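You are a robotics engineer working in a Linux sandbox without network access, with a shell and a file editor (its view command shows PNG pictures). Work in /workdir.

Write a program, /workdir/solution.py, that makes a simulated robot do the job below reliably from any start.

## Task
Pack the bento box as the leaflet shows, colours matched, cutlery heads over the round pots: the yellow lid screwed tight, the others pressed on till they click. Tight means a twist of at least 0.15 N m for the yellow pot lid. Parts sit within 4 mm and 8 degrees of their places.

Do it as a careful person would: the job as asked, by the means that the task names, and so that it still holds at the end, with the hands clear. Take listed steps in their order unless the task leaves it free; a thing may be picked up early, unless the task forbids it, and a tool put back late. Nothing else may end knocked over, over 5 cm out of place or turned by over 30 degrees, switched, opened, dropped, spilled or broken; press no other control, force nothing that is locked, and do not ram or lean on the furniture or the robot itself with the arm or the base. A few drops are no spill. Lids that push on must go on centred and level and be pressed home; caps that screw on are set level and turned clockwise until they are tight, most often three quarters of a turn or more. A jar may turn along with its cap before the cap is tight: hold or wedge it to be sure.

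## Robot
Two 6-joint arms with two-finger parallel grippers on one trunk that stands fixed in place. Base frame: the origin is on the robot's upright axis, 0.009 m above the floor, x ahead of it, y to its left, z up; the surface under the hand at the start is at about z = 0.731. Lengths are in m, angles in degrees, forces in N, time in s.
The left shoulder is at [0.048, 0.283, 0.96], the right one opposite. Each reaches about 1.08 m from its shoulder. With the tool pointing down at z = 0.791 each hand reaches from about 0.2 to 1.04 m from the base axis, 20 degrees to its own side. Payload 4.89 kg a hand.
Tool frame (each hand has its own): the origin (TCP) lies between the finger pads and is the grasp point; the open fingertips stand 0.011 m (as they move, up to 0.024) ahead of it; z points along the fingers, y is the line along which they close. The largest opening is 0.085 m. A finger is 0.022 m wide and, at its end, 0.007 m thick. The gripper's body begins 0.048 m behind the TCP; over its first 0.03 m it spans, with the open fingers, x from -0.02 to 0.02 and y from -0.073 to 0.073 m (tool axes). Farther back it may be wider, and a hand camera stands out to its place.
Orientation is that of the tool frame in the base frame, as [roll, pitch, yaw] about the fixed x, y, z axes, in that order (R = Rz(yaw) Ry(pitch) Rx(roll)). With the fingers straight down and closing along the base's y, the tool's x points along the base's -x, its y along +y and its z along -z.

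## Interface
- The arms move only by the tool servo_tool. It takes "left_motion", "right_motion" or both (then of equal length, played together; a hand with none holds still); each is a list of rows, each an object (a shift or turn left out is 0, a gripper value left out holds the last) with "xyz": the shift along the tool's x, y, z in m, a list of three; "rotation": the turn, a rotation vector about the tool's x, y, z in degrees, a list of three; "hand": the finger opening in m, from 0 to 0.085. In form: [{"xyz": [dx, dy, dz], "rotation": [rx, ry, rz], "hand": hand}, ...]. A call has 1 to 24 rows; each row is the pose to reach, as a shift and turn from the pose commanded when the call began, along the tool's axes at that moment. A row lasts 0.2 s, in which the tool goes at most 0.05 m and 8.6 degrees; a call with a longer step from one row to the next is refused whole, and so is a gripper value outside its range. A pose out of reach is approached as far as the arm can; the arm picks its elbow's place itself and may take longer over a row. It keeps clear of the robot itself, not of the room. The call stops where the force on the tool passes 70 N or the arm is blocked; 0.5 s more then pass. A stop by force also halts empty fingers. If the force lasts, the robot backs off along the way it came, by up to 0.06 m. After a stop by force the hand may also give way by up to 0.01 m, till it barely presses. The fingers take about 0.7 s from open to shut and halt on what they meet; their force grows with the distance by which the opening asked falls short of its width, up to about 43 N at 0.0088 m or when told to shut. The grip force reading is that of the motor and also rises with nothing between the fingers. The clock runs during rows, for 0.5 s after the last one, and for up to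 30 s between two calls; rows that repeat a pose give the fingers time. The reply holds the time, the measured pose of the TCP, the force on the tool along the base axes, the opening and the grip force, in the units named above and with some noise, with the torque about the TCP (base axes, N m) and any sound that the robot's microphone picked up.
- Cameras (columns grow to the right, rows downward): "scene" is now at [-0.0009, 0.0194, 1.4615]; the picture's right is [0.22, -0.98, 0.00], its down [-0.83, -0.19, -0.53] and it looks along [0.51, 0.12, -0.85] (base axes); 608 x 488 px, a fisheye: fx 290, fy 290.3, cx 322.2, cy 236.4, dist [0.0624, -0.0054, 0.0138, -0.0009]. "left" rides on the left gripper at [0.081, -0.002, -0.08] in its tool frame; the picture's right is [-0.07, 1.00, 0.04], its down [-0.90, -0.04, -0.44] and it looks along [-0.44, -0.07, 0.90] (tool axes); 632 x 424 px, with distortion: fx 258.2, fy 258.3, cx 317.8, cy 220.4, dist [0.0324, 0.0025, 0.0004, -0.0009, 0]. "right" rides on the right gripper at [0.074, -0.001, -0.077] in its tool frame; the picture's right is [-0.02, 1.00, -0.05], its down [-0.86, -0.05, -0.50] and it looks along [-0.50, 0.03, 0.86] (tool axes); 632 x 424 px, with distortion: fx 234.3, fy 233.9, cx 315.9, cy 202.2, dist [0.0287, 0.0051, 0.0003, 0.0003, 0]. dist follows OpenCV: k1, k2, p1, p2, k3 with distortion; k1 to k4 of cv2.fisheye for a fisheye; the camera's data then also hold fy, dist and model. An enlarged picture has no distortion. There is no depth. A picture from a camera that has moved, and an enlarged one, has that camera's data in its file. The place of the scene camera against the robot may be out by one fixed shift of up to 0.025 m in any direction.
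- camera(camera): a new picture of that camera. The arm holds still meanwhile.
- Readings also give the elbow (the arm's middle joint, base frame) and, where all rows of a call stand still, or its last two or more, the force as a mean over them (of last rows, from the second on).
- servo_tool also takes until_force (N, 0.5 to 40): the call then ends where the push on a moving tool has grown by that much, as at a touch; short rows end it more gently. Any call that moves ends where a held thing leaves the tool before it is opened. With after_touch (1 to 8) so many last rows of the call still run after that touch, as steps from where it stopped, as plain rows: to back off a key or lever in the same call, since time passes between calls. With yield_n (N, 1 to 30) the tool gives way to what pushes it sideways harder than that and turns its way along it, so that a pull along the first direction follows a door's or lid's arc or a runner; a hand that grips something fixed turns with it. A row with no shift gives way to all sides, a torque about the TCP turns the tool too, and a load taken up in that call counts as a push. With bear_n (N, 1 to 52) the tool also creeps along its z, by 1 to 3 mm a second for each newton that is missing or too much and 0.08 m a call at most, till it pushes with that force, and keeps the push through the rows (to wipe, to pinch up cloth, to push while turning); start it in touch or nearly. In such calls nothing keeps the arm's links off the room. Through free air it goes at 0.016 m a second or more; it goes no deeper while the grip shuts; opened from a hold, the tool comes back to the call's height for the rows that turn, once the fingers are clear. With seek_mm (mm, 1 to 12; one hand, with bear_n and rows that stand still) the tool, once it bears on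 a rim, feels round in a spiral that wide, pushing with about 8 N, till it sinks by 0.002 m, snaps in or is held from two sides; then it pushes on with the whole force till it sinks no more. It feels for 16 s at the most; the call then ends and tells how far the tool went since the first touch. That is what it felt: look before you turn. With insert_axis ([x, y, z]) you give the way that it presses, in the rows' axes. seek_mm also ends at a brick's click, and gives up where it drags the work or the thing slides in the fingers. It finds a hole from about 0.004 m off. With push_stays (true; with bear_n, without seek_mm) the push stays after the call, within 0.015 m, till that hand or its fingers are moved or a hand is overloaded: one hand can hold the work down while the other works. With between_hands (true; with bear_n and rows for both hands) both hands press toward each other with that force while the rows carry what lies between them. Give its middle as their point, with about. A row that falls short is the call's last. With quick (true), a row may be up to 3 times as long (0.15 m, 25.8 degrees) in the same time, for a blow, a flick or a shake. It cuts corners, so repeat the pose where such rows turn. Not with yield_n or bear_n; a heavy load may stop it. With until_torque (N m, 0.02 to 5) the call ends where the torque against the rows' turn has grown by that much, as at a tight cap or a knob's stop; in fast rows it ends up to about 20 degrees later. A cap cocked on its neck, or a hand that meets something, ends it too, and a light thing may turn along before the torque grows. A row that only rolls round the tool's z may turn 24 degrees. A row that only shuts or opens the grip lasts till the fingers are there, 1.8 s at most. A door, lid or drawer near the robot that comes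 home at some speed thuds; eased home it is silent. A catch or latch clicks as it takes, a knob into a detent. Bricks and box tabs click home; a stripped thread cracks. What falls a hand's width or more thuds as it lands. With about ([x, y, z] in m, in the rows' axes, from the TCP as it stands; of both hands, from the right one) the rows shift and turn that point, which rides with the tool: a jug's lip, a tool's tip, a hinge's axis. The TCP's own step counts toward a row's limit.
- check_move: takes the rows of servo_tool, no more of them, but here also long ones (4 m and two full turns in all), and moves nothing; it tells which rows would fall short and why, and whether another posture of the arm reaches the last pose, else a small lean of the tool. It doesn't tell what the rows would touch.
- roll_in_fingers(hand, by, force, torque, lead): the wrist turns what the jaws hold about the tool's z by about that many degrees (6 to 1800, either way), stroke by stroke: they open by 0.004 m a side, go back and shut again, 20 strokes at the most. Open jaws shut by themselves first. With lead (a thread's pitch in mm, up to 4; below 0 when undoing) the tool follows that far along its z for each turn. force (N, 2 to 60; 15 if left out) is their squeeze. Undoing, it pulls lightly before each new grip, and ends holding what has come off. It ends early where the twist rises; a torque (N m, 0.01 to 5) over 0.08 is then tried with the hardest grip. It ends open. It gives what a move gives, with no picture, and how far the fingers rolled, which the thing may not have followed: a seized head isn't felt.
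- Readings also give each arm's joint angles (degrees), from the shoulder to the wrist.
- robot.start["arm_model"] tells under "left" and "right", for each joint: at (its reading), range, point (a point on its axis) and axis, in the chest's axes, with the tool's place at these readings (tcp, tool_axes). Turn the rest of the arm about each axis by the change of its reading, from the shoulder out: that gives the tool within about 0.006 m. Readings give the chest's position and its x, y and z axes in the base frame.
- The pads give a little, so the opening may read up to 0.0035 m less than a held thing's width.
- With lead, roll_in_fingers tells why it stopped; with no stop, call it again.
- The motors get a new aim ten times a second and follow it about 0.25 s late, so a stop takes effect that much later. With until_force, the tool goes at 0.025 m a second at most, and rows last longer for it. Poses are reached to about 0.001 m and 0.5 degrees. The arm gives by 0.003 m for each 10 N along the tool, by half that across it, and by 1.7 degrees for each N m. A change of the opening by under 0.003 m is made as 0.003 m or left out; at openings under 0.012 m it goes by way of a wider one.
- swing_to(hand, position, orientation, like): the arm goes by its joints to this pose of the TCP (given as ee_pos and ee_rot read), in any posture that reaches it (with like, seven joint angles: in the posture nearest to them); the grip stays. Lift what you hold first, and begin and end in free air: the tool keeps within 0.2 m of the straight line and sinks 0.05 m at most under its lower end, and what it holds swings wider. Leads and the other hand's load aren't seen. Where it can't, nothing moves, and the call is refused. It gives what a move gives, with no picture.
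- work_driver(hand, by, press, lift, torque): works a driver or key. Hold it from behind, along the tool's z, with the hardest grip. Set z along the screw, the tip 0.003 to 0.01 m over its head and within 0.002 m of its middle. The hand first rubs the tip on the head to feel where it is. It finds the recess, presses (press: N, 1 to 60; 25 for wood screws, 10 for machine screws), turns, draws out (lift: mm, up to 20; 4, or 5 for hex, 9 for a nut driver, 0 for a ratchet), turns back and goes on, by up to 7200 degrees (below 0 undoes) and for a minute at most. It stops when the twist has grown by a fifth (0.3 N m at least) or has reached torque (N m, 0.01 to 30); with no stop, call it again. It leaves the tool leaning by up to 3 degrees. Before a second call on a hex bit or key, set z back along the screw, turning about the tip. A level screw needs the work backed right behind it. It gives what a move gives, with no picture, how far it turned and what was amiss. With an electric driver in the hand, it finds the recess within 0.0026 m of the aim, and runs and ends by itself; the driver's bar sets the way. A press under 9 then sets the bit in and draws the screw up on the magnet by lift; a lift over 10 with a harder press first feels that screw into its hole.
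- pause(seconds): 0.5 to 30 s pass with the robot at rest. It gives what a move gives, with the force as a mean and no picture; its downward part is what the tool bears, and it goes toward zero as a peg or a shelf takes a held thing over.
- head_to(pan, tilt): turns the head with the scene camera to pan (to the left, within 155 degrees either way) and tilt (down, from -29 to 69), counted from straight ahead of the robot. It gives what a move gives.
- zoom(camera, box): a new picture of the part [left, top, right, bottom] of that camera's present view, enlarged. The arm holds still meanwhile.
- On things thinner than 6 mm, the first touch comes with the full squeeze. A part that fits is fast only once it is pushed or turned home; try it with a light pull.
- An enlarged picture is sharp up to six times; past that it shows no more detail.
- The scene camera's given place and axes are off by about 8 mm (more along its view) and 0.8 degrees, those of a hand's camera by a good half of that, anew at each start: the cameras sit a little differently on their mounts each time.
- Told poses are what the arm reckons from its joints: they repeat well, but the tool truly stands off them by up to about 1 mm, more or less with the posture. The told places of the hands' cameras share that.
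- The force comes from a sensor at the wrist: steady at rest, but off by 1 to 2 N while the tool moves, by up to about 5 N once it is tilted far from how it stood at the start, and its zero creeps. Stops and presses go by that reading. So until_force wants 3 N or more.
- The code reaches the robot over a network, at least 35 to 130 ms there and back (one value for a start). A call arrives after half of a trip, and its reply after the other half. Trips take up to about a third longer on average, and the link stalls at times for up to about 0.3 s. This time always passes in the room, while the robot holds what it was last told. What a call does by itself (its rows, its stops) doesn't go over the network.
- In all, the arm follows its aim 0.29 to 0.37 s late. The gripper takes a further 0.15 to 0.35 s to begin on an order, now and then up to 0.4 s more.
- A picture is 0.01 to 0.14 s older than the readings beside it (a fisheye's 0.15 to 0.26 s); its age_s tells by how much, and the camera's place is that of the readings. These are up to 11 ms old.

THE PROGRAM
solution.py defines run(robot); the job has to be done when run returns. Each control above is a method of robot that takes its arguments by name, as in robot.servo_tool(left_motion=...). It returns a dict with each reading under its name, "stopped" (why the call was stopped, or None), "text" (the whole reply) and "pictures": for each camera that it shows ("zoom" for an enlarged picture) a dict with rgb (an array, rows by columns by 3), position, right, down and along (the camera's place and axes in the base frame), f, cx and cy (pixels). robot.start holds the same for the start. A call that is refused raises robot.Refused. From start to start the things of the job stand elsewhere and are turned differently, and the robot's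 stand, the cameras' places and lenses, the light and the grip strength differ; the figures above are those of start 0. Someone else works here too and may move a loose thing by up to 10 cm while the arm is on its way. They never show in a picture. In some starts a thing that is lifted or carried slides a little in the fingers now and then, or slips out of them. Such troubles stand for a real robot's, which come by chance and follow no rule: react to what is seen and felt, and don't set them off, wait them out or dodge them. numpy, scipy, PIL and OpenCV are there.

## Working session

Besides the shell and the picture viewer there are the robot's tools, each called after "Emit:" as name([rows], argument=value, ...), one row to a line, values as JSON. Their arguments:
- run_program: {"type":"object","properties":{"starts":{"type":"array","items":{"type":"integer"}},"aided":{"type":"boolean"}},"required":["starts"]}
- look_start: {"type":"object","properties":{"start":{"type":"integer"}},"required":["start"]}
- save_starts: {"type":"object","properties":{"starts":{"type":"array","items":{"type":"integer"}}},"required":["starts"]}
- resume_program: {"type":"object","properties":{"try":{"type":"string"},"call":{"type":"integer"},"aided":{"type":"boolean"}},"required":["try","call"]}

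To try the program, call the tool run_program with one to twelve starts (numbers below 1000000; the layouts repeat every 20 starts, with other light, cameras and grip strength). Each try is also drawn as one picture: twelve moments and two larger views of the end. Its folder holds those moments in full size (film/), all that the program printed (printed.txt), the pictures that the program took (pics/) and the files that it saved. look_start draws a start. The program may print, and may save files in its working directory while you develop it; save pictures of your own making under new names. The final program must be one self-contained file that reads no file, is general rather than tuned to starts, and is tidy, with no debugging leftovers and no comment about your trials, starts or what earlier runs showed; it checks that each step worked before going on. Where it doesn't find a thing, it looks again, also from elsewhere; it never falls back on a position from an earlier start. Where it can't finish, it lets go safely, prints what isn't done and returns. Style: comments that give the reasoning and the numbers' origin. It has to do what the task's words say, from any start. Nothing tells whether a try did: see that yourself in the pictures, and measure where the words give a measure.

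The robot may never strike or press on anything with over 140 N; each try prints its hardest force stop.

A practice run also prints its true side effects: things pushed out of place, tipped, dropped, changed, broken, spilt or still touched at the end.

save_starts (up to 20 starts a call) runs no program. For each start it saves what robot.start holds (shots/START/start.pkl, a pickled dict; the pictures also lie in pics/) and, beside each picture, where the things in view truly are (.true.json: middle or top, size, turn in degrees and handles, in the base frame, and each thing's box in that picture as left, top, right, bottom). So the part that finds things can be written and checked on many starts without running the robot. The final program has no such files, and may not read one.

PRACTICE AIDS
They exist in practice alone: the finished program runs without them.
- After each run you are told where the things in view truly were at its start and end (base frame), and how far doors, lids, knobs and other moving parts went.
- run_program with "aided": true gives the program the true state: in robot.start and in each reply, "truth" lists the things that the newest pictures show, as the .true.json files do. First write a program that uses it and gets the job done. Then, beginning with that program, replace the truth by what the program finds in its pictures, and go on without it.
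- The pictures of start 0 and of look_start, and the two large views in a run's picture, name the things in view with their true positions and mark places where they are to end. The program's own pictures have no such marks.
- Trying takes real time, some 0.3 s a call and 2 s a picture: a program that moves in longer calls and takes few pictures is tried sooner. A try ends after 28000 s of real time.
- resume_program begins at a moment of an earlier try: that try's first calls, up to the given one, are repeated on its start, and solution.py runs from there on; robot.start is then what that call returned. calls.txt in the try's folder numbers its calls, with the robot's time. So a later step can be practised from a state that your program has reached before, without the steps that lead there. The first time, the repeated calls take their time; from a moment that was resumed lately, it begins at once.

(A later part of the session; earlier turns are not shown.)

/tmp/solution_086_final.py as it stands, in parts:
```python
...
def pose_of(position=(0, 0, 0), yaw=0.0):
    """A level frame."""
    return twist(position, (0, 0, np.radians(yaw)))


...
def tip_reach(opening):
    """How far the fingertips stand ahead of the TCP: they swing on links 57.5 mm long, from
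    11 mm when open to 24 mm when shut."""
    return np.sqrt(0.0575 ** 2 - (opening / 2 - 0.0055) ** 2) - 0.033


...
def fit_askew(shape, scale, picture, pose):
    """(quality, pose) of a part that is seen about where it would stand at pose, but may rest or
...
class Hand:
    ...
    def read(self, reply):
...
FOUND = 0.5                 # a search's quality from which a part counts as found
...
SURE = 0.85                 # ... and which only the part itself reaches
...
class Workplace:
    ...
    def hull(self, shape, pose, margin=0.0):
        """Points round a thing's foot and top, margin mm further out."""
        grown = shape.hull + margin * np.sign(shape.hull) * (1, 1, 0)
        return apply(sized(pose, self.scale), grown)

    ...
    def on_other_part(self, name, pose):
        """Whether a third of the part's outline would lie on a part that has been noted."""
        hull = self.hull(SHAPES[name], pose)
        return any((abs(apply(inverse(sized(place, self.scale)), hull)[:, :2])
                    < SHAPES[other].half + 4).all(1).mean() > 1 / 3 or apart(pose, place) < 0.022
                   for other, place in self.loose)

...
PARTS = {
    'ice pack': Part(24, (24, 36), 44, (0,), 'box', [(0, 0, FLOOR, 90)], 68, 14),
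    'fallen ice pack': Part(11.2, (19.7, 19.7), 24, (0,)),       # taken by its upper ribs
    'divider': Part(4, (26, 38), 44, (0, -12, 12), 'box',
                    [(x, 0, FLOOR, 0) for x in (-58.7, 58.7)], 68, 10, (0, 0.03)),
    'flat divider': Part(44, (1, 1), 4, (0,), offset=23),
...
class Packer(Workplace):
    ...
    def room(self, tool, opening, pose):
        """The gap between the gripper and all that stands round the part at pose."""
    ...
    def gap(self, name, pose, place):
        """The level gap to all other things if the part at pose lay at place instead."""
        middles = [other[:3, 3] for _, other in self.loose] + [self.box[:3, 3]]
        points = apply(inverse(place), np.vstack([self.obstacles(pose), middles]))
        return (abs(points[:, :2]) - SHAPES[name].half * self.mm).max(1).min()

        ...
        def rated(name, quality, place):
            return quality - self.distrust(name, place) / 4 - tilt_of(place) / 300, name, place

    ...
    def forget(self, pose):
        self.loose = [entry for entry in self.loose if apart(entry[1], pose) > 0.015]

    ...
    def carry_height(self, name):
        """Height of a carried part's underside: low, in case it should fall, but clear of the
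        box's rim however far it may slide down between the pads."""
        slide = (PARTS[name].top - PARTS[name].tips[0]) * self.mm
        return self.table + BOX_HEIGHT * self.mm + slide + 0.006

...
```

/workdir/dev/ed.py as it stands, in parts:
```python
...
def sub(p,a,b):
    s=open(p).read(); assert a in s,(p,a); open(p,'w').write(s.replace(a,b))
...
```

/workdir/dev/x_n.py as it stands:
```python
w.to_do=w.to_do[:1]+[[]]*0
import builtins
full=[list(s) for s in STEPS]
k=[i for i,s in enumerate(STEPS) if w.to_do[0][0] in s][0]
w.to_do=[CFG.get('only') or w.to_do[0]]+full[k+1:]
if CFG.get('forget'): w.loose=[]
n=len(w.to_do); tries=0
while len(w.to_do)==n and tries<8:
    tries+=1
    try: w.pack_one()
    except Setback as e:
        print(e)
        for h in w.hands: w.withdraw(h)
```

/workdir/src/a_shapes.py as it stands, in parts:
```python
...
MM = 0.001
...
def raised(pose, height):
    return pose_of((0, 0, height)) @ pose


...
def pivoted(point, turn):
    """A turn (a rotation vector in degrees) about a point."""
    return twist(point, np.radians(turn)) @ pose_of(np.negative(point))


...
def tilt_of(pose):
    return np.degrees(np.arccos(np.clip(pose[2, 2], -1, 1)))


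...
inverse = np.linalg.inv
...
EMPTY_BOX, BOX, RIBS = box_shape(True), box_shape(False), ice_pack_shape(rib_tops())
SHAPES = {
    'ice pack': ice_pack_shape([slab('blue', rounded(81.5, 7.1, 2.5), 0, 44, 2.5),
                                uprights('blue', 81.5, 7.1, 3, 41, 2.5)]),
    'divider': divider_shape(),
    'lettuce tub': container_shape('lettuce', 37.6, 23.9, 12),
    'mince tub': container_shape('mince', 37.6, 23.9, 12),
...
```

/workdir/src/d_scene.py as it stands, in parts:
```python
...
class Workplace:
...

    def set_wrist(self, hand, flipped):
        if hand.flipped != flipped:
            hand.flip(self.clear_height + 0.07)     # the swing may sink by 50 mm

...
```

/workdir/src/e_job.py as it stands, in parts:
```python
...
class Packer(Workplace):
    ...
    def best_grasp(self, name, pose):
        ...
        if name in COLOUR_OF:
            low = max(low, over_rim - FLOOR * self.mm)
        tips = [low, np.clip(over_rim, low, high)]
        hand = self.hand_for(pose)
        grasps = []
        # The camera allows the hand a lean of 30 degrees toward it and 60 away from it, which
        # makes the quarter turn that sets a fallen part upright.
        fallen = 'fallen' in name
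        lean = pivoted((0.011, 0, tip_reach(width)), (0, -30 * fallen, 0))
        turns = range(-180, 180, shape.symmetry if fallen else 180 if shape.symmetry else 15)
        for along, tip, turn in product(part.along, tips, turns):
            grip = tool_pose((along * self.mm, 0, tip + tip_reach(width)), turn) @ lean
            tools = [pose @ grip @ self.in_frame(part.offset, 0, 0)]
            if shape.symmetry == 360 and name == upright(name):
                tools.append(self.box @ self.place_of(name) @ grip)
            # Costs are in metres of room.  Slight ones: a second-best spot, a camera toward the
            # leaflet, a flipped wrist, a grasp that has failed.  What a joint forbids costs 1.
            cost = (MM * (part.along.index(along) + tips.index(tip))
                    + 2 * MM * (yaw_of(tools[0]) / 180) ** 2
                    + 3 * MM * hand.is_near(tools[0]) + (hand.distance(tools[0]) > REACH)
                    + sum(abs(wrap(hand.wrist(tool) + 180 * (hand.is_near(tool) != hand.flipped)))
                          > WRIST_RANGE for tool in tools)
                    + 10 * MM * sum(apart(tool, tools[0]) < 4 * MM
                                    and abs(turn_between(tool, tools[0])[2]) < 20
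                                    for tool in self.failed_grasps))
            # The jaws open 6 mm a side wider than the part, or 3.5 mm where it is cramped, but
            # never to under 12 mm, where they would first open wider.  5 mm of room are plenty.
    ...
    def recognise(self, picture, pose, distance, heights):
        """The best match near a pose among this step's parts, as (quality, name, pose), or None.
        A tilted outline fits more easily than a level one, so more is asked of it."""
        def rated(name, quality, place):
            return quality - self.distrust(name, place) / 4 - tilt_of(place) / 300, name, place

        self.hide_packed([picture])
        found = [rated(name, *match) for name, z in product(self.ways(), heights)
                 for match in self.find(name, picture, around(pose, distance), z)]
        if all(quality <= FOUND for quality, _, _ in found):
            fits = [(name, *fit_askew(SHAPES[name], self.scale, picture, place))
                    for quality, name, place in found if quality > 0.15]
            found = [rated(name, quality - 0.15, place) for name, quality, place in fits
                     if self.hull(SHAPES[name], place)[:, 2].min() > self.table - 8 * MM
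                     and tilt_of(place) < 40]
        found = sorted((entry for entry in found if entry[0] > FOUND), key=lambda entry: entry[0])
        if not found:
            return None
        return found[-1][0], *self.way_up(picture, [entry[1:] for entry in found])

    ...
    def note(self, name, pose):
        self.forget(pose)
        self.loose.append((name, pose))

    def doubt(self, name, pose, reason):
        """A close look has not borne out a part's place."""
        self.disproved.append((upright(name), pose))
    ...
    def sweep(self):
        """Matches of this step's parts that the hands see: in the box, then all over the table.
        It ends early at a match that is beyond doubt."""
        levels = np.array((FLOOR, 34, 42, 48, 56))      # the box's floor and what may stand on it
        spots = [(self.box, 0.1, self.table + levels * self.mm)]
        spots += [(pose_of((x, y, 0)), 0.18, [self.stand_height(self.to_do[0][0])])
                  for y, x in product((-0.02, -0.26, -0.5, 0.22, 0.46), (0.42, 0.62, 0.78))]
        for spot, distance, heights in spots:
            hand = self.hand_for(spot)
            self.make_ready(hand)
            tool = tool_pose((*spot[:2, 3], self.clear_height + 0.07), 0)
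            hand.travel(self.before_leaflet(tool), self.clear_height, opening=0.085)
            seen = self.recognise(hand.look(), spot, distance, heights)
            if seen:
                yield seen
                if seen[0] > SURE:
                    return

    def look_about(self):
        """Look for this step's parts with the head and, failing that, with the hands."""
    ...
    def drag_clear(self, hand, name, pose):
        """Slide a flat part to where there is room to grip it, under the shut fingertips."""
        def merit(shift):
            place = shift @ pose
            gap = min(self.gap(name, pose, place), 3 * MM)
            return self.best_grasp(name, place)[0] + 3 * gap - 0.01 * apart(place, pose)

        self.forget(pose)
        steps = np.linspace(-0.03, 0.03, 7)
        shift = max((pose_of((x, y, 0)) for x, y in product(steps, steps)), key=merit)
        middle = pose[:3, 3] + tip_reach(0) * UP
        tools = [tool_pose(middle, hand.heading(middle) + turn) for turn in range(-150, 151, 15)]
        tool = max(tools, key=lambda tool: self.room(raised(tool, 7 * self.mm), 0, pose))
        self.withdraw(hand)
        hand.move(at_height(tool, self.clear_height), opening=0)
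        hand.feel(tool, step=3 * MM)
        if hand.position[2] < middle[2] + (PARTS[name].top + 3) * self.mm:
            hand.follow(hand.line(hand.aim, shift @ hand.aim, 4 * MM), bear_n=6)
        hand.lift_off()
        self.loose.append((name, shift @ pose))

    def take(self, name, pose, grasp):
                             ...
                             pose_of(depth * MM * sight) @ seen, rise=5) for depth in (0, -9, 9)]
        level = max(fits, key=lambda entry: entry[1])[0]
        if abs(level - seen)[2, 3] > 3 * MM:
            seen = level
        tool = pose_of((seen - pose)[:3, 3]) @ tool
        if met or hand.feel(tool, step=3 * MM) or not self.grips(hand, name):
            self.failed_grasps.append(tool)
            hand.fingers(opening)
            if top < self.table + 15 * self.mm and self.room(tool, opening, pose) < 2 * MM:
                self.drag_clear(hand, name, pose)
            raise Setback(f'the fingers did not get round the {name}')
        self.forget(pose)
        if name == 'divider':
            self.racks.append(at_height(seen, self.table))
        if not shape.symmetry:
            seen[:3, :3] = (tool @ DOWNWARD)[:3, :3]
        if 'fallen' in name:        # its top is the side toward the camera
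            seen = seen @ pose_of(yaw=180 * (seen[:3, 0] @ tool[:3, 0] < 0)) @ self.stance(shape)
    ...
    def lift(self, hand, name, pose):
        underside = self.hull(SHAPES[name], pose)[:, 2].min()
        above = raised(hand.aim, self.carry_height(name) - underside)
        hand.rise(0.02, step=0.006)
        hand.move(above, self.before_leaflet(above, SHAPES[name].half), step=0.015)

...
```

View /tmp/m.png

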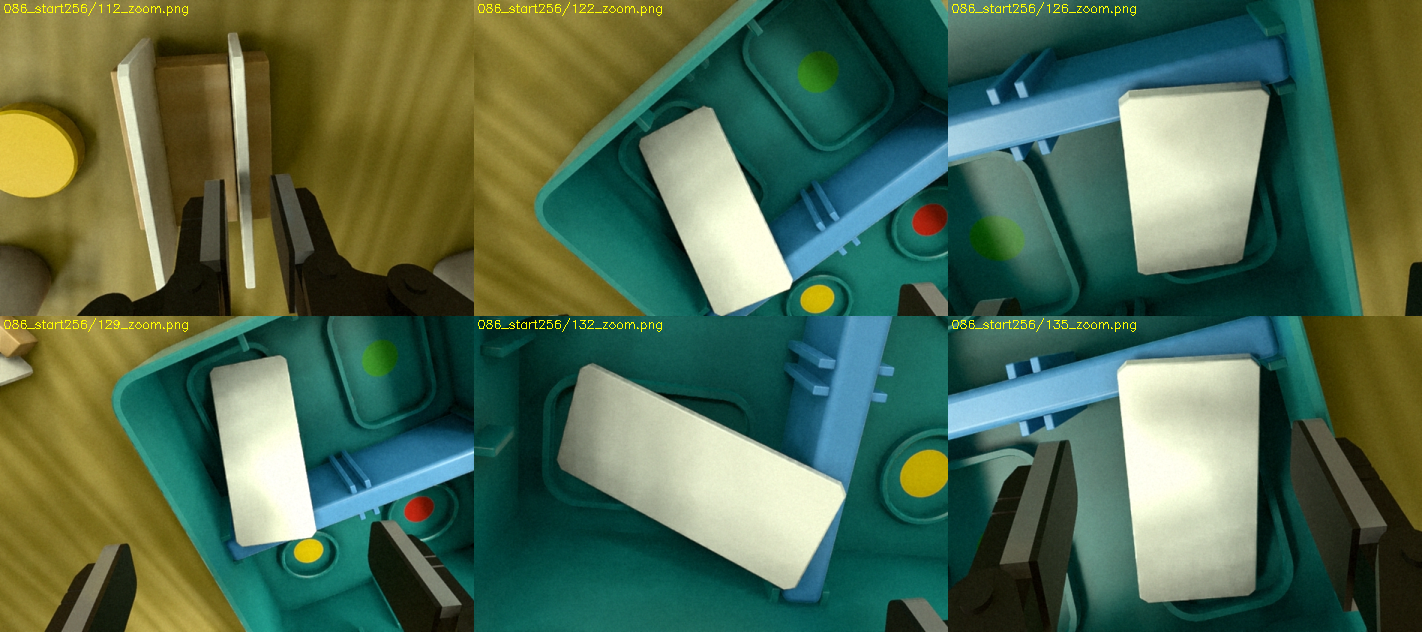

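```bash
cd /workdir && cp -r src /tmp/src_086 && cat dev/ed.py && python3 - <<'E'
exec(open('/workdir/dev/ed.py').read())
sub(J,'''        if all(quality <= FOUND for quality, _, _ in found):
            fits = [(name, *fit_askew(SHAPES[name], self.scale, picture, place))
                    for quality, name, place in found if quality > 0.15]
            found = [rated(name, quality - 0.15, place) for name, quality, place in fits
                     if self.hull(SHAPES[name], place)[:, 2].min() > self.table - 8 * MM
                     and tilt_of(place) < 40]
''','''        # A divider that seems to stand in the box may be the edge of one that leans there.
        if all(quality <= FOUND or name == 'divider' and self.in_box(place)
               for quality, name, place in found):
            fits = [(name, *fit_askew(SHAPES[name], self.scale, picture, place))
                    for quality, name, place in found if quality > 0.15]
            found += [rated(name, quality - min(1 - quality, 0.15), place)
                      for name, quality, place in fits
                      if self.underside(name, place) > self.table - 8 * MM and tilt_of(place) < 40]
''')
sub(J,'''            if seen:
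                yield seen
                if seen[0] > SURE:
                    return
''','''            if seen:
                quality = seen[0] - 0.3 * self.on_other_part(*seen[1:])     # which it may resemble
                yield quality, *seen[1:]
                if quality > SURE:
                    return
''')
sub(J,'''            if top < self.table + 15 * self.mm and self.room(tool, opening, pose) < 2 * MM:
''','''            slides = PARTS[name].top < 15 and self.underside(name, pose) < self.table + 0.012
            if slides and self.room(tool, opening, pose) < 2 * MM:
''')
sub(J,'''        underside = self.hull(SHAPES[name], pose)[:, 2].min()
        above = raised(hand.aim, self.carry_height(name) - underside)
''','''        above = raised(hand.aim, self.carry_height(name) - self.underside(name, pose))
''')
sub(J,'''            gap = min(self.gap(name, pose, place), 3 * MM)
''','''            gap = min(self.gap(name, pose, place), enough)
''')
sub(J,'''        self.forget(pose)
        steps = np.linspace(-0.03, 0.03, 7)
''','''        self.forget(pose)
        tilt = tilt_of(pose)        # a part that leans on another one may go on doing so
        enough = self.gap(name, pose, pose) if tilt > 3 else 3 * MM
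        steps = np.linspace(-0.03, 0.03, 7)
''')
sub(J,'''middle[2] + (PARTS[name].top + 3) * self.mm:''','''middle[2] + (PARTS[name].top + 3 + tilt / 4) * self.mm:''')
sub(D,'''    def set_wrist(self, hand, flipped):
''','''    def underside(self, name, pose):
        return self.hull(SHAPES[name], pose)[:, 2].min()

    def in_box(self, pose):
        return (abs((inverse(self.box) @ pose)[:2, 3]) < BOX.half * self.mm).all()

    def set_wrist(self, hand, flipped):
''')
E
awk 'length>100' src/*.py; sh dev/build.sh; grep -n "def gripper_blocks" -A22 src/a_shapes.py; grep -n "def tilt_of" -A4 src/*.py; grep -n "flat divider" -B2 -A6 src/a_shapes.py
```

```text
A,B,C,D,J=['/workdir/src/'+n+'.py' for n in ('a_shapes','b_vision','c_hands','d_scene','e_job')]
T='/workdir/dev/tail.py'
def sub(p,a,b):
    s=open(p).read(); assert a in s,(p,a); open(p,'w').write(s.replace(a,b))
def cut(p,a,b,new):
    s=open(p).read(); i=s.index(a); j=s.index(b,i+1) if b else len(s); open(p,'w').write(s[:i]+new+s[j:])
src/a_shapes.py:80:def tilt_of(pose):
src/a_shapes.py-81-    return np.degrees(np.arccos(np.clip(pose[2, 2], -1, 1)))
src/a_shapes.py-82-
src/a_shapes.py-83-
src/a_shapes.py-84-def turn_between(a, b):
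444-SHAPES['fallen ice pack'] = SHAPES['ice pack'].fallen(
445-    12, 0, 180, [], [], patch('blue', (-15, 15), range(-70, 71, 20), 19))
446:SHAPES['flat divider'] = flat_divider_shape()
447-SHAPES.update({f'overturned {name}': SHAPES[name].overturned() for name in (*LIDS, *LANES)})
448-# These outlines are much the same either way up.  What tells is an edge that shows one way only:
449-# the inside of a lid's skirt, the spoon's hollow, the step from the fork's handle down to its head.
450-TELLTALES = {f'overturned {name}': skirt_shape(SHAPES[name]) for name in LIDS}
451-TELLTALES['spoon'] = shaded_edge(SHAPES['spoon'], hollow(oval(21, 10.5, (51, 0))), 6.7)
452-TELLTALES['fork'] = shaded_edge(SHAPES['fork'], polyline([(25, -4), (25, 0), (25, 4)]), 8)
```

Emit:
run_program(starts=[256])

```text
start 256: the program ran to its end; ended at 1130 s after 620 calls; force stops 0; side effects: none; picture: runs/087_start256/film.png
truly, at the start (base frame, m): bento box middle [0.516, 0.04, 0.768], turned 79.0 degrees; ice pack middle [0.667, -0.011, 0.754], turned -172.0 degrees; divider middle [0.641, -0.17, 0.759], turned 97.0 degrees; divider middle [0.678, -0.165, 0.759], turned 97.0 degrees; lettuce tub middle [0.388, -0.131, 0.751], turned -82.0 degrees; mince tub middle [0.846, -0.26, 0.751], turned -160.0 degrees; salsa pot middle [0.556, -0.26, 0.751], turned -98.0 degrees; dressing pot middle [0.454, -0.427, 0.751], turned 109.0 degrees; travel fork middle [0.389, 0.484, 0.736], turned -70.0 degrees; travel spoon middle [0.396, 0.198, 0.736], turned -84.0 degrees; cutlery rest middle [0.486, 0.314, 0.738], turned -95.0 degrees; green tub lid middle [0.484, -0.185, 0.737], turned -103.0 degrees; brown tub lid middle [0.674, -0.33, 0.737], turned -47.0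 degrees; red pot lid middle [0.507, -0.354, 0.737], turned -93.0 degrees; yellow pot lid middle [0.58, -0.177, 0.737], turned -151.0 degrees; bento lid middle [0.663, 0.387, 0.75], turned -94.0 degrees
truly, at the end (base frame, m): bento box middle [0.518, 0.04, 0.768], turned 79.0 degrees; ice pack middle [0.519, 0.04, 0.758], turned -101.0 degrees; divider middle [0.507, -0.017, 0.758], turned -102.0 degrees; divider middle [0.531, 0.1, 0.758], turned -100.0 degrees; mince tub middle [0.55, -0.027, 0.755], turned -101.0 degrees; travel fork middle [0.504, 0.044, 0.793], turned 79.0 degrees; travel spoon middle [0.532, 0.038, 0.793], turned 79.0 degrees; cutlery rest middle [0.518, 0.04, 0.787], turned 79.0 degrees; yellow pot lid middle [0.574, 0.092, 0.772], turned -44.0 degrees; bento lid middle [0.518, 0.04, 0.815], turned -101.0 degrees
the dressing pot slipped in the fingers; trying again
the fallen dressing pot has to be set down for another grasp; trying again
left: [] calls 620 cpu 61
```

```bash
cd /workdir && ls runs/087_start256/state; sed -n 88,100p runs/086_start256/calls.txt; S=$(ls runs/087_start256/state | sort -n | sed -n 2p); cat > dev/x_note.py <<'E'
w.loose=[e for e in w.loose if e[0]!='divider']+[('divider',pose_of((0.56,-0.02,w.table+0.0055),80))]
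exec(open('/workdir/dev/x_n.py').read())
E
echo '{"state":"/workdir/runs/087_start256/state/'$S'","exec":"/workdir/dev/x_note.py","only":["divider"]}' > dev/cfg.json; grep -n "def gripper_blocks" -A22 src/*.py
```

```text
129.pkl
161.pkl
204.pkl
260.pkl
288.pkl
318.pkl
351.pkl
421.pkl
454.pkl
486.pkl
516.pkl
52.pkl
552.pkl
588.pkl
619.pkl
82.pkl
88 201.8 s zoom
89 204.6 s servo_tool
90 206.8 s servo_tool
91 206.9 s zoom
92 209.3 s servo_tool
93 210.8 s servo_tool
94 212.5 s servo_tool
95 214.6 s servo_tool
96 219.1 s servo_tool
97 220.2 s servo_tool
98 221.8 s servo_tool
99 223.3 s servo_tool
100 223.3 s zoom
src/b_vision.py:11:def gripper_blocks(opening):
src/b_vision.py-12-    """The gripper as blocks (x, y and z ranges in the tool frame): pads, their backs, the
src/b_vision.py-13-    knuckles 38 mm above the tips, the links, the palm, and the camera with the wrist."""
src/b_vision.py-14-    inner, tip = opening / 2, tip_reach(opening)
src/b_vision.py-15-    finger = [((-0.011, 0.011), (inner, inner + 0.007), (tip - 0.038, tip)),
src/b_vision.py-16-              ((-0.008, 0.008), (inner, inner + 0.014), (tip - 0.038, tip - 0.006)),
src/b_vision.py-17-              ((-0.015, 0.015), (inner + 0.001, inner + 0.036), (tip - 0.06, tip - 0.038)),
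src/b_vision.py-18-              ((-0.02, 0.02), (min(inner, 0.01), min(inner + 0.048, 0.073)), (-0.08, tip - 0.06)),
src/b_vision.py-19-              ((-0.02, 0.02), (0.01, 0.073), (-0.08, tip - 0.075))]
src/b_vision.py-20-    mirrored = [(x, (-y[1], -y[0]), z) for x, y, z in finger]
src/b_vision.py-21-    return finger + mirrored + [((-0.02, 0.02), (-0.04, 0.04), (-0.08, -0.048)),
src/b_vision.py-22-                                ((-0.06, 0.105), (-0.04, 0.04), (-0.3, -0.072))]
src/b_vision.py-23-
src/b_vision.py-24-
src/b_vision.py-25-def sample(image, pixels):
src/b_vision.py-26-    flat = np.ascontiguousarray(pixels, np.float32).reshape(-1, pixels.shape[-2], 2)
src/b_vision.py-27-    parts = [cv2.remap(image, flat[k:k + 30000], None, cv2.INTER_LINEAR)
src/b_vision.py-28-             for k in range(0, len(flat), 30000)]      # remap takes under 2 ** 15 rows
src/b_vision.py-29-    return np.concatenate(parts).reshape(pixels.shape[:-1] + image.shape[2:])
src/b_vision.py-30-
src/b_vision.py-31-
src/b_vision.py-32-class Picture:
src/b_vision.py-33-    """An enlarged, and so undistorted, picture.  camera.error corrects the told camera pose."""
```

Emit:
resume_program(try="086_start256", call=99)

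```text
start 256: the program ran to its end; ended at 576 s after 158 calls; force stops 0; side effects: none; picture: runs/088_start256/film.png
truly, at the start (base frame, m): bento box middle [0.516, 0.04, 0.768], turned 79.0 degrees; ice pack middle [0.667, -0.011, 0.754], turned -172.0 degrees; divider middle [0.641, -0.17, 0.759], turned 97.0 degrees; divider middle [0.678, -0.165, 0.759], turned 97.0 degrees; lettuce tub middle [0.388, -0.131, 0.751], turned -82.0 degrees; mince tub middle [0.846, -0.26, 0.751], turned -160.0 degrees; salsa pot middle [0.556, -0.26, 0.751], turned -98.0 degrees; dressing pot middle [0.454, -0.427, 0.751], turned 109.0 degrees; travel fork middle [0.389, 0.484, 0.736], turned -70.0 degrees; travel spoon middle [0.396, 0.198, 0.736], turned -84.0 degrees; cutlery rest middle [0.486, 0.314, 0.738], turned -95.0 degrees; green tub lid middle [0.484, -0.185, 0.737], turned -103.0 degrees; brown tub lid middle [0.674, -0.33, 0.737], turned -47.0 degrees; red pot lid middle [0.507, -0.354, 0.737], turned -93.0 degrees; yellow pot lid middle [0.58, -0.177, 0.737], turned -151.0 degrees; bento lid middle [0.663, 0.387, 0.75], turned -94.0 degrees
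truly, at the end (base frame, m): bento box middle [0.489, 0.074, 0.768], turned 78.0 degrees; ice pack middle [0.489, 0.074, 0.758], turned -102.0 degrees; divider middle [0.477, 0.015, 0.758], turned -102.0 degrees; divider middle [0.523, 0.018, 0.763], turned -116.0 degrees; lettuce tub middle [0.388, -0.131, 0.751], turned -82.0 degrees; mince tub middle [0.846, -0.26, 0.751], turned -160.0 degrees; salsa pot middle [0.556, -0.26, 0.751], turned -98.0 degrees; dressing pot middle [0.454, -0.427, 0.751], turned 109.0 degrees; travel fork middle [0.389, 0.484, 0.736], turned -70.0 degrees; travel spoon middle [0.395, 0.198, 0.736], turned -85.0 degrees; cutlery rest middle [0.486, 0.314, 0.738], turned -95.0 degrees; green tub lid middle [0.484, -0.185, 0.737], turned -103.0 degrees; brown tub lid middle [0.674, -0.33, 0.737], turned -47.0 degrees; red pot lid middle [0.507, -0.354, 0.737], turned -93.0 degrees; yellow pot lid middle [0.58, -0.177, 0.737], turned -151.0 degrees; bento lid middle [0.663, 0.387, 0.75], turned -94.0 degrees
the fingers did not get round the flat divider
the fingers did not get round the flat divider
the fingers did not get round the flat divider
the fingers did not get round the flat divider
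the flat divider is no longer where it was seen
the flat divider is no longer where it was seen
the flat divider is not where it was seen
left: [['lettuce tub', 'mince tub', 'salsa pot', 'dressing pot'], ['green lid', 'brown lid', 'red lid', 'yellow lid'], ['cutlery rest'], ['spoon', 'fork'], ['box lid']] calls 240 cpu 90
```

```bash
cd /workdir && grep -vE 'askew|search' runs/088_start256/detail.txt | cut -c1-190 | sed -n 1,40p; grep -E '^(==|!!!!)' runs/088_start256/detail.txt | cut -c1-150
```

```text
84 r move<travel<approach 9  p [559.6 -20.2 887.8] [-179.9 -0.3 -100.3] F [-0.6 -0.1 -0.6] T [0.00 -0.08 -0.01] w 85.3/0 
86 r move<travel<approach 8  p [553.0 -14.3 848.0] [-179.9 0.0 -133.8] F [0.3 -0.2 0.1] T [0.04 0.05 0.03] w 85.3/0 
88 r move<travel<approach 24  p [558.1 -3.9 847.7] [179.9 0.3 68.8] F [-0.4 -1.3 -0.2] T [0.16 -0.04 -0.01] w 85.3/0 
89 r move<travel<approach 2  p [558.2 -3.9 847.7] [179.9 0.3 68.9] F [-0.3 -1.7 0.1] T [0.22 -0.03 -0.01] w 85.3/0 
== approach flat divider [550.4 -14.2 759.5] 67.4 merit -4.9 room -7.7
91 r move<take 10  p [558.4 -4.3 847.9] [180.0 -0.1 128.4] F [0.4 -0.9 0.2] T [0.12 0.07 -0.01] w 85.3/0 
93 r move<take 14  p [558.5 -2.2 847.7] [-174.2 -24.0 64.9] F [0.7 0.7 -1.5] T [-0.01 0.11 0.02] w 57.3/0 
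94 r feel<take 13 {'until_force': 4.0} p [557.9 -2.4 822.7] [-174.3 -24.0 65.0] F [0.8 1.7 -0.5] T [-0.10 0.11 0.04] w 57.3/0 stopped in row 7 (
    95 fit take flat divider 1.00 d [1.2 0.2 0.0] [-0.0 0.0 0.2] at [550.7 -13.2 760.0] 67.6
    92 fit take flat divider 0.99 d [0.9 0.1 1.3] [-0.0 -0.0 -0.2] at [550.9 -12.9 761.6] 67.4
    92 fit take flat divider 0.99 d [-5.1 -0.3 -5.4] [-0.0 0.0 -0.2] at [550.9 -12.9 761.6] 67.4
    92 fit take flat divider 0.98 d [6.9 0.5 8.0] [-0.0 -0.0 -0.2] at [550.9 -12.9 761.6] 67.4
96 r fingers<take 2  p [558.0 -2.4 822.8] [-174.2 -24.0 64.9] F [0.4 1.4 -0.9] T [-0.12 0.11 0.02] w 57.3/0 
97 r move<withdraw<drag_clear 5  p [557.1 -8.6 836.9] [-174.2 -24.0 64.9] F [0.1 1.5 -1.5] T [-0.07 0.03 -0.05] w 57.3/0 
98 r move<rise<withdraw 2  p [557.1 -8.5 847.5] [-174.2 -24.0 64.9] F [0.5 1.1 -1.7] T [-0.03 0.10 0.00] w 57.3/0 
99 r move<drag_clear<take 19  p [550.2 -14.0 848.2] [-179.9 0.3 162.5] F [0.6 -1.9 -0.6] T [0.28 0.10 -0.02] w 0.0/28 
100 r feel<drag_clear<take 22 {'until_force': 4.0} p [550.5 -13.8 791.9] [-179.9 0.2 162.5] F [-0.1 -1.1 0.7] T [0.16 0.01 0.02] w 0.0/29 stopped in row 21 
101 r drag_clear<take 6 {'bear_n': 6} p [570.2 -24.2 788.3] [180.0 0.0 162.6] F [-1.5 -1.3 2.3] T [0.11 0.04 0.00] w 0.0/29 
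102 r relax<lift_off<drag_clear<take 3  p [570.3 -24.2 788.3] [180.0 0.1 162.5] F [-0.1 -1.0 -0.1] T [0.12 0.02 -0.01] w 0.0/29 
103 r move<rise<lift_off 3  p [570.2 -23.8 803.4] [180.0 0.1 162.5] F [0.4 -0.8 -0.7] T [0.12 0.06 -0.03] w 0.0/28 
!!!! 103 the fingers did not get round the flat divider
104 r move<withdraw 5  p [570.4 -24.1 818.0] [180.0 0.1 162.5] F [0.9 -0.9 -0.7] T [0.12 0.16 -0.02] w 0.0/28 
105 r move<rise<withdraw 3  p [570.0 -24.3 848.1] [180.0 0.1 162.5] F [0.3 -1.1 -0.8] T [0.15 0.06 -0.01] w 0.0/28 
106 r move<travel<approach 18  p [577.2 -14.4 887.9] [-179.8 0.0 67.5] F [-0.3 -1.3 -0.2] T [0.18 -0.03 -0.01] w 85.3/0 
108 r move<travel<approach 5  p [562.3 -5.2 847.7] [-179.8 0.0 67.0] F [0.4 -0.7 -0.2] T [0.11 0.06 0.00] w 85.3/0 
== approach flat divider [555.4 -15.1 759.4] 67.2 merit -3.9 room -6.7
110 r move<take 10  p [562.3 -5.3 847.8] [-179.8 0.0 127.0] F [-0.4 -0.9 -0.7] T [0.15 -0.05 0.01] w 85.3/0 
112 r move<take 14  p [563.6 -3.0 847.9] [-173.6 -23.6 64.8] F [0.3 1.0 -1.0] T [-0.07 0.08 0.00] w 57.3/0 
113 r feel<take 13 {'until_force': 4.0} p [562.6 -2.9 823.6] [-173.6 -23.6 64.9] F [-0.9 1.2 -0.5] T [-0.03 0.11 0.04] w 57.3/0 stopped in row 7 (
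    114 fit take flat divider 1.00 d [0.5 -0.4 0.0] [-0.0 -0.0 0.1] at [556.0 -14.9 759.6] 67.3
    111 fit take flat divider 0.99 d [0.3 0.1 0.4] [-0.0 0.0 -0.2] at [556.0 -14.8 760.1] 67.1
    111 fit take flat divider 0.99 d [-5.7 -0.3 -6.3] [-0.0 0.0 -0.2] at [556.0 -14.8 760.1] 67.1
    111 fit take flat divider 0.99 d [6.3 0.5 7.1] [-0.0 0.0 -0.2] at [556.0 -14.8 760.1] 67.1
115 r fingers<take 2  p [563.0 -3.1 824.0] [-173.6 -23.6 64.9] F [-0.9 0.1 -0.1] T [0.02 0.08 0.01] w 57.3/0 
116 r move<withdraw<drag_clear 5  p [562.7 -8.9 837.5] [-173.6 -23.6 64.8] F [-0.5 1.5 -2.3] T [-0.05 -0.04 -0.08] w 57.3/0 
117 r move<rise<withdraw 2  p [562.6 -8.9 848.0] [-173.6 -23.6 64.9] F [-0.5 1.6 -1.5] T [-0.12 -0.02 -0.07] w 57.3/0 
118 r move<drag_clear<take 19  p [554.9 -15.1 848.0] [-179.9 0.1 162.0] F [0.6 -1.4 -0.4] T [0.20 0.10 -0.01] w 0.0/28 
119 r feel<drag_clear<take 22 {'until_force': 4.0} p [555.2 -14.9 791.6] [-179.9 0.1 162.0] F [0.2 -0.5 0.3] T [0.08 0.07 -0.01] w 0.0/29 stopped in row 22 
120 r drag_clear<take 11 {'bear_n': 6} p [527.0 14.2 792.6] [-179.9 0.2 162.0] F [2.2 -3.3 6.6] T [0.12 0.07 0.01] w 0.0/29 
121 r relax<lift_off<drag_clear<take 3  p [526.7 14.3 792.6] [180.0 0.2 162.0] F [1.9 -1.3 4.2] T [0.10 0.08 0.00] w 0.0/29 
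== approach flat divider [550.4 -14.2 759.5] 67.4 merit -4.9 room -7.7
!!!! 103 the fingers did not get round the flat divider
== approach flat divider [555.4 -15.1 759.4] 67.2 merit -3.9 room -6.7
!!!! 123 the fingers did not get round the flat divider
== approach flat divider [530.8 11.5 762.5] 66.8 merit 6.2 room 2.9
!!!! 138 the fingers did not get round the flat divider
== approach flat divider [530.9 11.7 759.6] 66.5 merit 0.6 room -2.2
!!!! 163 the fingers did not get round the flat divider
== approach flat divider [522.8 20.1 762.9] 67.2 merit 8.3 room 8.6
!!!! 177 the flat divider is no longer where it was seen
== approach flat divider [523.0 20.1 762.5] 67.3 merit 8.3 room 8.3
!!!! 190 the flat divider is no longer where it was seen
!!!! 197 the flat divider is not where it was seen
== approach divider [642.1 -169.8 736.3] 96.8 merit 8.2 room 57.8
== held divider seen [-0.0 0.1 0.6] tilt 0.1
== lower divider True off [-0.1 0.4 -3.5] [-0.3 -0.1 0.0]
==== state 239 left [['lettuce tub', 'mince tub', 'salsa pot', 'dressing pot']] cpu 90
!!!! 240 left: [['lettuce tub', 'mince tub', 'salsa pot', 'dressing pot'], ['green lid', 'brown lid', 'red lid', 'yellow lid'], ['cutlery rest'], ['sp
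```

```bash
cd /workdir && python3 - <<'E'
exec(open('/workdir/dev/ed.py').read())
sub(J,'''            slides = PARTS[name].top < 15 and self.underside(name, pose) < self.table + 0.012
            if slides and self.room(tool, opening, pose) < 2 * MM:
''','''            # Not in the box, which is so light that it would be dragged along.
            flat = top < self.table + 15 * self.mm and not self.in_box(pose)
            if flat and self.room(tool, opening, pose) < 2 * MM:
''')
sub(J,'''            gap = min(self.gap(name, pose, place), enough)
''','''            gap = min(self.gap(name, pose, place), 3 * MM)
''')
sub(J,'''        tilt = tilt_of(pose)        # a part that leans on another one may go on doing so
        enough = self.gap(name, pose, pose) if tilt > 3 else 3 * MM
''','')
sub(J,'''(PARTS[name].top + 3 + tilt / 4)''','''(PARTS[name].top + 3)''')
sub(J,'''        lean = pivoted((0.011, 0, tip_reach(width)), (0, -30 * fallen, 0))
''','''        leans = [pivoted((0.011, 0, tip_reach(width)), (0, -30 * fallen, 0))]
        # Under a part that is propped up, one finger can go deeper, to lean off the box's wall.
        if self.in_box(pose) and tilt_of(pose) > 10 and not fallen:
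            leans += [pivoted((0, side * width / 2, tip_reach(width)), (-15 * side, 0, 0))
                      @ pose_of((0, 0, 2 * MM)) for side in (-1, 1)]
''')
sub(J,'''        for along, tip, turn in product(part.along, tips, turns):
''','''        for along, tip, turn, lean in product(part.along, tips, turns, leans):
''')
sub(J,'''            cost = (MM * (part.along.index(along) + tips.index(tip))
''','''            cost = (MM * (part.along.index(along) + tips.index(tip) + 2 * (lean is not leans[0]))
''')
E
awk 'length>100' src/*.py; sh dev/build.sh; grep -n "def pivoted" -A6 src/a_shapes.py;  grep -vE 'askew|search' runs/088_start256/detail.txt | cut -c1-190 | grep -E '^ *(13[4-8]|17[3-9]|18[6-9]|19[0-7]) '
```

```text
58:def pivoted(point, turn):
59-    """A turn (a rotation vector in degrees) about a point."""
60-    return twist(point, np.radians(turn)) @ pose_of(np.negative(point))
61-
62-
63-def apply(pose, points):
64-    return np.asarray(points) @ pose[:3, :3].T + pose[:3, 3]
135 l move<take 14  p [518.4 -24.2 848.0] [173.6 24.1 -116.0] F [0.5 0.8 -0.5] T [-0.07 0.05 -0.01] w 57.3/0 
136 l feel<take 12 {'until_force': 4.0} p [519.0 -24.3 795.6] [173.6 24.0 -116.0] F [0.4 0.7 -0.4] T [-0.02 0.02 0.00] w 57.3/0 stopped in row 12 
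    137 fit take flat divider 0.42 d [-1.2 0.2 0.0] [0.0 -0.0 0.2] at [530.1 10.6 762.1] 67.0
    134 fit take flat divider 0.63 d [1.2 -0.2 -1.4] [0.0 0.0 -0.1] at [530.9 12.1 761.3] 66.9
    134 fit take flat divider 0.36 d [3.0 0.7 -4.8] [0.0 0.0 -0.2] at [527.7 8.2 763.2] 66.8
    134 fit take flat divider 0.63 d [-4.3 0.5 5.7] [0.0 0.0 -0.1] at [530.9 12.1 761.3] 67.0
138 l fingers<take 2  p [519.0 -24.3 795.6] [173.5 24.1 -116.0] F [0.1 0.5 -0.4] T [-0.03 0.00 -0.03] w 57.3/0 
173 l move<take 10  p [539.7 8.8 847.8] [179.9 -0.2 -173.7] F [-0.4 -0.4 -0.2] T [0.04 -0.05 0.00] w 85.3/0 
175 l move<take 14  p [510.7 -16.3 848.3] [171.2 24.7 -116.2] F [0.3 1.4 -1.2] T [-0.10 0.02 -0.02] w 57.3/0 
176 l feel<take 12 {'until_force': 4.0} p [511.7 -15.9 796.3] [171.8 24.5 -116.4] F [-0.2 1.5 -0.5] T [-0.13 -0.01 -0.02] w 57.3/0 stopped in row 12 
    177 fit take flat divider 0.36 d [-1.3 -0.0 0.0] [0.0 -0.0 0.2] at [522.3 19.0 762.3] 67.4
178 l move<withdraw 5  p [510.2 -21.9 809.6] [171.7 24.5 -116.4] F [0.3 1.1 -1.2] T [-0.06 0.01 -0.03] w 57.3/0 
179 l move<rise<withdraw 4  p [510.4 -22.0 848.4] [171.7 24.5 -116.4] F [0.1 1.1 -1.0] T [-0.07 -0.01 -0.05] w 57.3/0 
186 l move<take 10  p [541.4 7.8 847.9] [179.9 0.2 -173.3] F [0.0 -0.5 0.3] T [0.06 -0.02 0.00] w 85.3/0 
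188 l move<take 14  p [512.0 -15.5 847.9] [171.5 24.6 -116.3] F [0.5 1.1 -0.8] T [-0.09 0.06 -0.01] w 57.3/0 
189 l feel<take 12 {'until_force': 4.0} p [512.3 -16.7 797.1] [171.6 24.5 -116.2] F [-0.4 1.9 0.4] T [-0.17 -0.02 -0.03] w 57.3/0 stopped in row 12 
    190 fit take flat divider 0.38 d [-1.2 0.0 0.0] [0.0 -0.0 0.2] at [522.5 19.1 762.0] 67.5
191 l move<withdraw 5  p [511.4 -23.0 811.1] [171.4 24.6 -116.3] F [0.0 1.2 -1.1] T [-0.08 -0.01 -0.05] w 57.3/0 
192 l move<rise<withdraw 4  p [511.0 -22.6 847.9] [171.4 24.6 -116.3] F [0.3 1.3 -1.2] T [-0.08 0.02 -0.04] w 57.3/0 
193 l move<travel<approach 8  p [512.5 -8.9 887.6] [179.9 -0.1 -112.8] F [0.2 -0.4 0.4] T [0.07 0.01 0.00] w 85.3/0 
195 l move<travel<approach 5  p [512.9 -9.1 847.5] [-180.0 -0.1 -112.3] F [0.1 -0.4 0.7] T [0.07 0.01 0.00] w 85.3/0 
```

Emit:
resume_program(try="086_start256", call=99)

```text
start 256: the program ran to its end; ended at 453 s after 103 calls; force stops 0; side effects: none; picture: runs/089_start256/film.png
truly, at the start (base frame, m): bento box middle [0.516, 0.04, 0.768], turned 79.0 degrees; ice pack middle [0.667, -0.011, 0.754], turned -172.0 degrees; divider middle [0.641, -0.17, 0.759], turned 97.0 degrees; divider middle [0.678, -0.165, 0.759], turned 97.0 degrees; lettuce tub middle [0.388, -0.131, 0.751], turned -82.0 degrees; mince tub middle [0.846, -0.26, 0.751], turned -160.0 degrees; salsa pot middle [0.556, -0.26, 0.751], turned -98.0 degrees; dressing pot middle [0.454, -0.427, 0.751], turned 109.0 degrees; travel fork middle [0.389, 0.484, 0.736], turned -70.0 degrees; travel spoon middle [0.396, 0.198, 0.736], turned -84.0 degrees; cutlery rest middle [0.486, 0.314, 0.738], turned -95.0 degrees; green tub lid middle [0.484, -0.185, 0.737], turned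 -103.0 degrees; brown tub lid middle [0.674, -0.33, 0.737], turned -47.0 degrees; red pot lid middle [0.507, -0.354, 0.737], turned -93.0 degrees; yellow pot lid middle [0.58, -0.177, 0.737], turned -151.0 degrees; bento lid middle [0.663, 0.387, 0.75], turned -94.0 degrees
truly, at the end (base frame, m): bento box middle [0.52, 0.039, 0.768], turned 81.0 degrees; ice pack middle [0.52, 0.039, 0.758], turned -99.0 degrees; divider middle [0.642, -0.17, 0.759], turned 97.0 degrees; divider middle [0.556, -0.015, 0.763], turned -114.0 degrees; lettuce tub middle [0.388, -0.131, 0.751], turned -82.0 degrees; mince tub middle [0.846, -0.26, 0.751], turned -160.0 degrees; salsa pot middle [0.556, -0.26, 0.751], turned -98.0 degrees; dressing pot middle [0.454, -0.427, 0.751], turned 109.0 degrees; travel fork middle [0.389, 0.484, 0.736], turned -70.0 degrees; travel spoon middle [0.396, 0.198, 0.736], turned -84.0 degrees; cutlery rest middle [0.486, 0.314, 0.738], turned -95.0 degrees; green tub lid middle [0.484, -0.185, 0.737], turned -103.0 degrees; brown tub lid middle [0.674, -0.33, 0.737], turned -47.0 degrees; red pot lid middle [0.507, -0.354, 0.737], turned -93.0 degrees; yellow pot lid middle [0.58, -0.177, 0.737], turned -151.0 degrees; bento lid middle [0.663, 0.387, 0.75], turned -94.0 degrees
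the fingers did not get round the flat divider
the fingers did not get round the flat divider
the fingers did not get round the flat divider
the fingers did not get round the flat divider
the fingers did not get round the flat divider
the fingers did not get round the flat divider
the flat divider is no longer where it was seen
the flat divider is not where it was seen
left: [['divider'], ['lettuce tub', 'mince tub', 'salsa pot', 'dressing pot'], ['green lid', 'brown lid', 'red lid', 'yellow lid'], ['cutlery rest'], ['spoon', 'fork'], ['box lid']] calls 185 cpu 48
```

```bash
cd /workdir && grep -E '^(==|!!!!)|feel<take|fit take|grips' runs/089_start256/detail.txt | cut -c1-170 | sed -n 1,50p; ls runs/089_start256/dbg/*.jpg | head -20 | tr '\n' ' '; grep -n "self.hull =" -B6 -A3 src/a_shapes.py; grep -n "^BOX" -A3 src/a_shapes.py
```

```text
== approach flat divider [550.2 -14.5 759.4] 67.5 merit 0.0 room -0.7
92 r feel<take 13 {'until_force': 4.0} p [553.2 0.2 809.3] [170.6 -23.9 65.2] F [-0.6 0.6 -1.8] T [0.00 -0.10 -0.09] w 57.3/0 stopped in row 10 
    93 fit take flat divider 0.97 d [1.0 -2.8 0.0] [0.0 0.0 -0.1] at [553.2 -14.7 759.6] 67.4
    90 fit take flat divider 0.72 d [-3.1 -1.3 -4.5] [-0.0 -0.0 -0.1] at [553.6 -15.9 754.1] 67.3
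    90 fit take flat divider 0.72 d [-9.2 -3.3 -10.8] [-0.0 -0.0 -0.1] at [553.6 -15.9 754.1] 67.3
    90 fit take flat divider 0.72 d [3.1 0.6 1.8] [0.0 0.0 -0.1] at [553.6 -15.9 754.1] 67.3
!!!! 94 the fingers did not get round the flat divider
== approach flat divider [552.7 -15.2 759.2] 67.4 merit -3.6 room -4.9
106 r feel<take 13 {'until_force': 4.0} p [531.1 -46.1 784.9] [-171.3 23.7 -115.4] F [-0.4 0.8 -0.6] T [-0.08 -0.02 -0.05] w 57.3/0 
    107 fit take flat divider 0.43 d [3.8 0.5 -0.0] [0.0 -0.0 0.5] at [553.7 -11.8 760.8] 67.9
    104 fit take flat divider 0.64 d [-1.5 0.1 1.6] [-0.0 -0.0 -0.7] at [553.0 -13.7 761.6] 67.3
    104 fit take flat divider 0.41 d [2.1 -0.2 -2.9] [-0.0 -0.0 -0.8] at [550.7 -16.0 762.6] 67.2
    104 fit take flat divider 0.40 d [-2.3 -1.5 3.6] [-0.0 -0.0 -0.8] at [558.2 -8.6 759.4] 67.2
108 r feel<take 8 {'until_force': 4.0} p [534.8 -42.1 778.4] [-170.9 23.6 -115.3] F [-0.4 1.1 -0.5] T [-0.10 -0.04 -0.07] w 57.3/0 stopped in row 5 (
!!!! 109 the fingers did not get round the flat divider
== approach flat divider [554.1 -14.5 758.9] 67.8 merit -3.2 room -4.1
120 r feel<take 13 {'until_force': 4.0} p [566.4 -3.6 831.5] [-159.2 -23.7 65.7] F [1.0 0.6 -1.3] T [0.11 0.19 0.11] w 57.3/0 stopped in row 5 (
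    121 fit take flat divider 0.97 d [1.0 0.7 0.0] [0.0 -0.0 0.2] at [553.9 -13.4 759.4] 68.0
    118 fit take flat divider 0.97 d [1.0 -0.1 1.5] [0.0 0.0 -0.3] at [554.3 -13.1 761.1] 67.7
    118 fit take flat divider 0.97 d [-4.9 0.7 -5.3] [0.0 0.0 -0.3] at [554.3 -13.1 761.1] 67.7
    118 fit take flat divider 0.97 d [7.0 -1.0 8.2] [0.0 0.0 -0.3] at [554.3 -13.2 761.1] 67.7
!!!! 122 the fingers did not get round the flat divider
== approach flat divider [553.7 -14.3 759.3] 67.8 merit -4.6 room -7.5
132 r feel<take 13 {'until_force': 4.0} p [561.7 -1.9 822.9] [-174.2 -23.7 65.5] F [0.0 0.6 0.8] T [-0.03 0.09 0.02] w 57.3/0 stopped in row 8 (
    133 fit take flat divider 1.00 d [1.3 -0.3 0.0] [-0.0 0.0 0.2] at [554.5 -13.4 759.7] 68.0
    130 fit take flat divider 0.95 d [0.4 0.1 0.7] [0.0 -0.0 -0.2] at [554.6 -13.3 760.6] 67.7
    130 fit take flat divider 0.95 d [-5.6 -0.3 -5.9] [0.0 -0.0 -0.2] at [554.6 -13.3 760.6] 67.7
    130 fit take flat divider 0.95 d [6.4 0.5 7.4] [0.0 -0.0 -0.2] at [554.6 -13.3 760.6] 67.7
!!!! 134 the fingers did not get round the flat divider
== approach flat divider [554.4 -14.4 759.4] 67.9 merit -10.4 room -13.8
146 r feel<take 13 {'until_force': 4.0} p [543.3 -49.4 793.1] [174.1 23.8 -114.6] F [-0.2 1.8 -0.4] T [-0.17 0.01 -0.01] w 57.3/0 stopped in row 13 
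    147 fit take flat divider 0.41 d [3.5 1.2 0.0] [-0.0 -0.0 0.2] at [554.6 -11.0 760.9] 68.0
    144 fit take flat divider 0.62 d [-1.4 -0.6 1.5] [-0.0 0.0 -0.4] at [554.5 -13.1 761.7] 67.7
    144 fit take flat divider 0.48 d [3.6 0.2 -4.6] [0.0 0.0 -0.3] at [553.7 -13.8 762.1] 67.8
    144 fit take flat divider 0.27 d [-1.8 -2.0 4.1] [-0.0 0.0 2.6] at [557.9 -7.2 759.8] 70.4
!!!! 148 the fingers did not get round the flat divider
== approach flat divider [554.6 -14.4 759.1] 67.9 merit -11.5 room -2.3
159 r feel<take 13 {'until_force': 4.0} p [557.5 0.4 812.7] [171.2 -23.8 65.6] F [-0.1 1.0 -1.3] T [-0.05 -0.03 -0.06] w 57.3/0 stopped in row 9 (
    160 fit take flat divider 0.90 d [0.8 -2.3 0.0] [0.0 0.0 0.0] at [557.0 -14.6 759.2] 68.0
    157 fit take flat divider 0.72 d [-2.8 -1.2 -4.2] [-0.0 -0.0 -0.2] at [557.3 -15.7 754.2] 67.8
    157 fit take flat divider 0.72 d [-8.9 -3.0 -10.5] [0.0 -0.0 -0.2] at [557.3 -15.7 754.2] 67.8
    157 fit take flat divider 0.72 d [3.3 0.6 2.2] [0.0 -0.0 -0.2] at [557.3 -15.7 754.2] 67.8
!!!! 161 the fingers did not get round the flat divider
== approach flat divider [556.0 -15.0 762.4] 69.6 merit -8.7 room -12.0
174 r feel<take 12 {'until_force': 4.0} p [546.2 -51.2 796.2] [170.9 24.0 -114.1] F [0.4 2.0 -0.2] T [-0.17 0.06 0.03] w 57.3/0 stopped in row 12 
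    175 fit take flat divider 0.31 d [-1.3 -2.4 0.0] [-0.0 0.0 3.6] at [557.7 -16.9 761.5] 72.9
!!!! 175 the flat divider is no longer where it was seen
!!!! 182 the flat divider is not where it was seen
!!!! 185 left: [['divider'], ['lettuce tub', 'mince tub', 'salsa pot', 'dressing pot'], ['green lid', 'brown lid', 'red lid', 'yellow lid'], ['cutlery rest'], ['spoon', '
runs/089_start256/dbg/085.jpg runs/089_start256/dbg/088.jpg runs/089_start256/dbg/090.jpg runs/089_start256/dbg/093.jpg runs/089_start256/dbg/099.jpg runs/089_start256/dbg/102.jpg runs/089_start256/dbg/104.jpg runs/089_start256/dbg/107.jpg runs/089_start256/dbg/114.jpg runs/089_start256/dbg/116.jpg runs/089_start256/dbg/118.jpg runs/089_start256/dbg/121.jpg runs/089_start256/dbg/126.jpg runs/089_start256/dbg/128.jpg runs/089_start256/dbg/130.jpg runs/089_start256/dbg/133.jpg runs/089_start256/dbg/139.jpg runs/089_start256/dbg/142.jpg runs/089_start256/dbg/144.jpg runs/089_start256/dbg/147.jpg 255-
256-    def __init__(self, half, corner, height, symmetry, edges, patches):
257-        self.half, self.height, self.symmetry = np.array(half, float), height, symmetry
258-        self.corner, self.patches, self.stance = corner, patches, np.eye(4)
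259-        self.footprint = np.vstack([rounded(*half, corner)[0], np.array(
260-            [(1, 1), (-1, 1), (-1, -1), (1, -1)]) * (self.half - 0.3 * corner)])
261:        self.hull = np.vstack([np.c_[self.footprint, np.full(len(self.footprint), z)]
262-                               for z in (0, height)])
263-        self.rows = rows = np.vstack(edges)
264-        self.points, self.face_a, self.face_b, self.out = np.split(rows[:, :12], 4, axis=1)
310:BOX_HALF, BOX_HEIGHT, FLOOR = (113.5, 86.5), 70.5, 4.0
311-# The coloured dots on the box's floor: tubs at -x, round pots at +x.
312-SEATS = {'green': (-59, 43), 'brown': (-59, -43), 'red': (59, 43), 'yellow': (59, -43)}
313-# The leaflet's colours, for each container's dot and lid.
```

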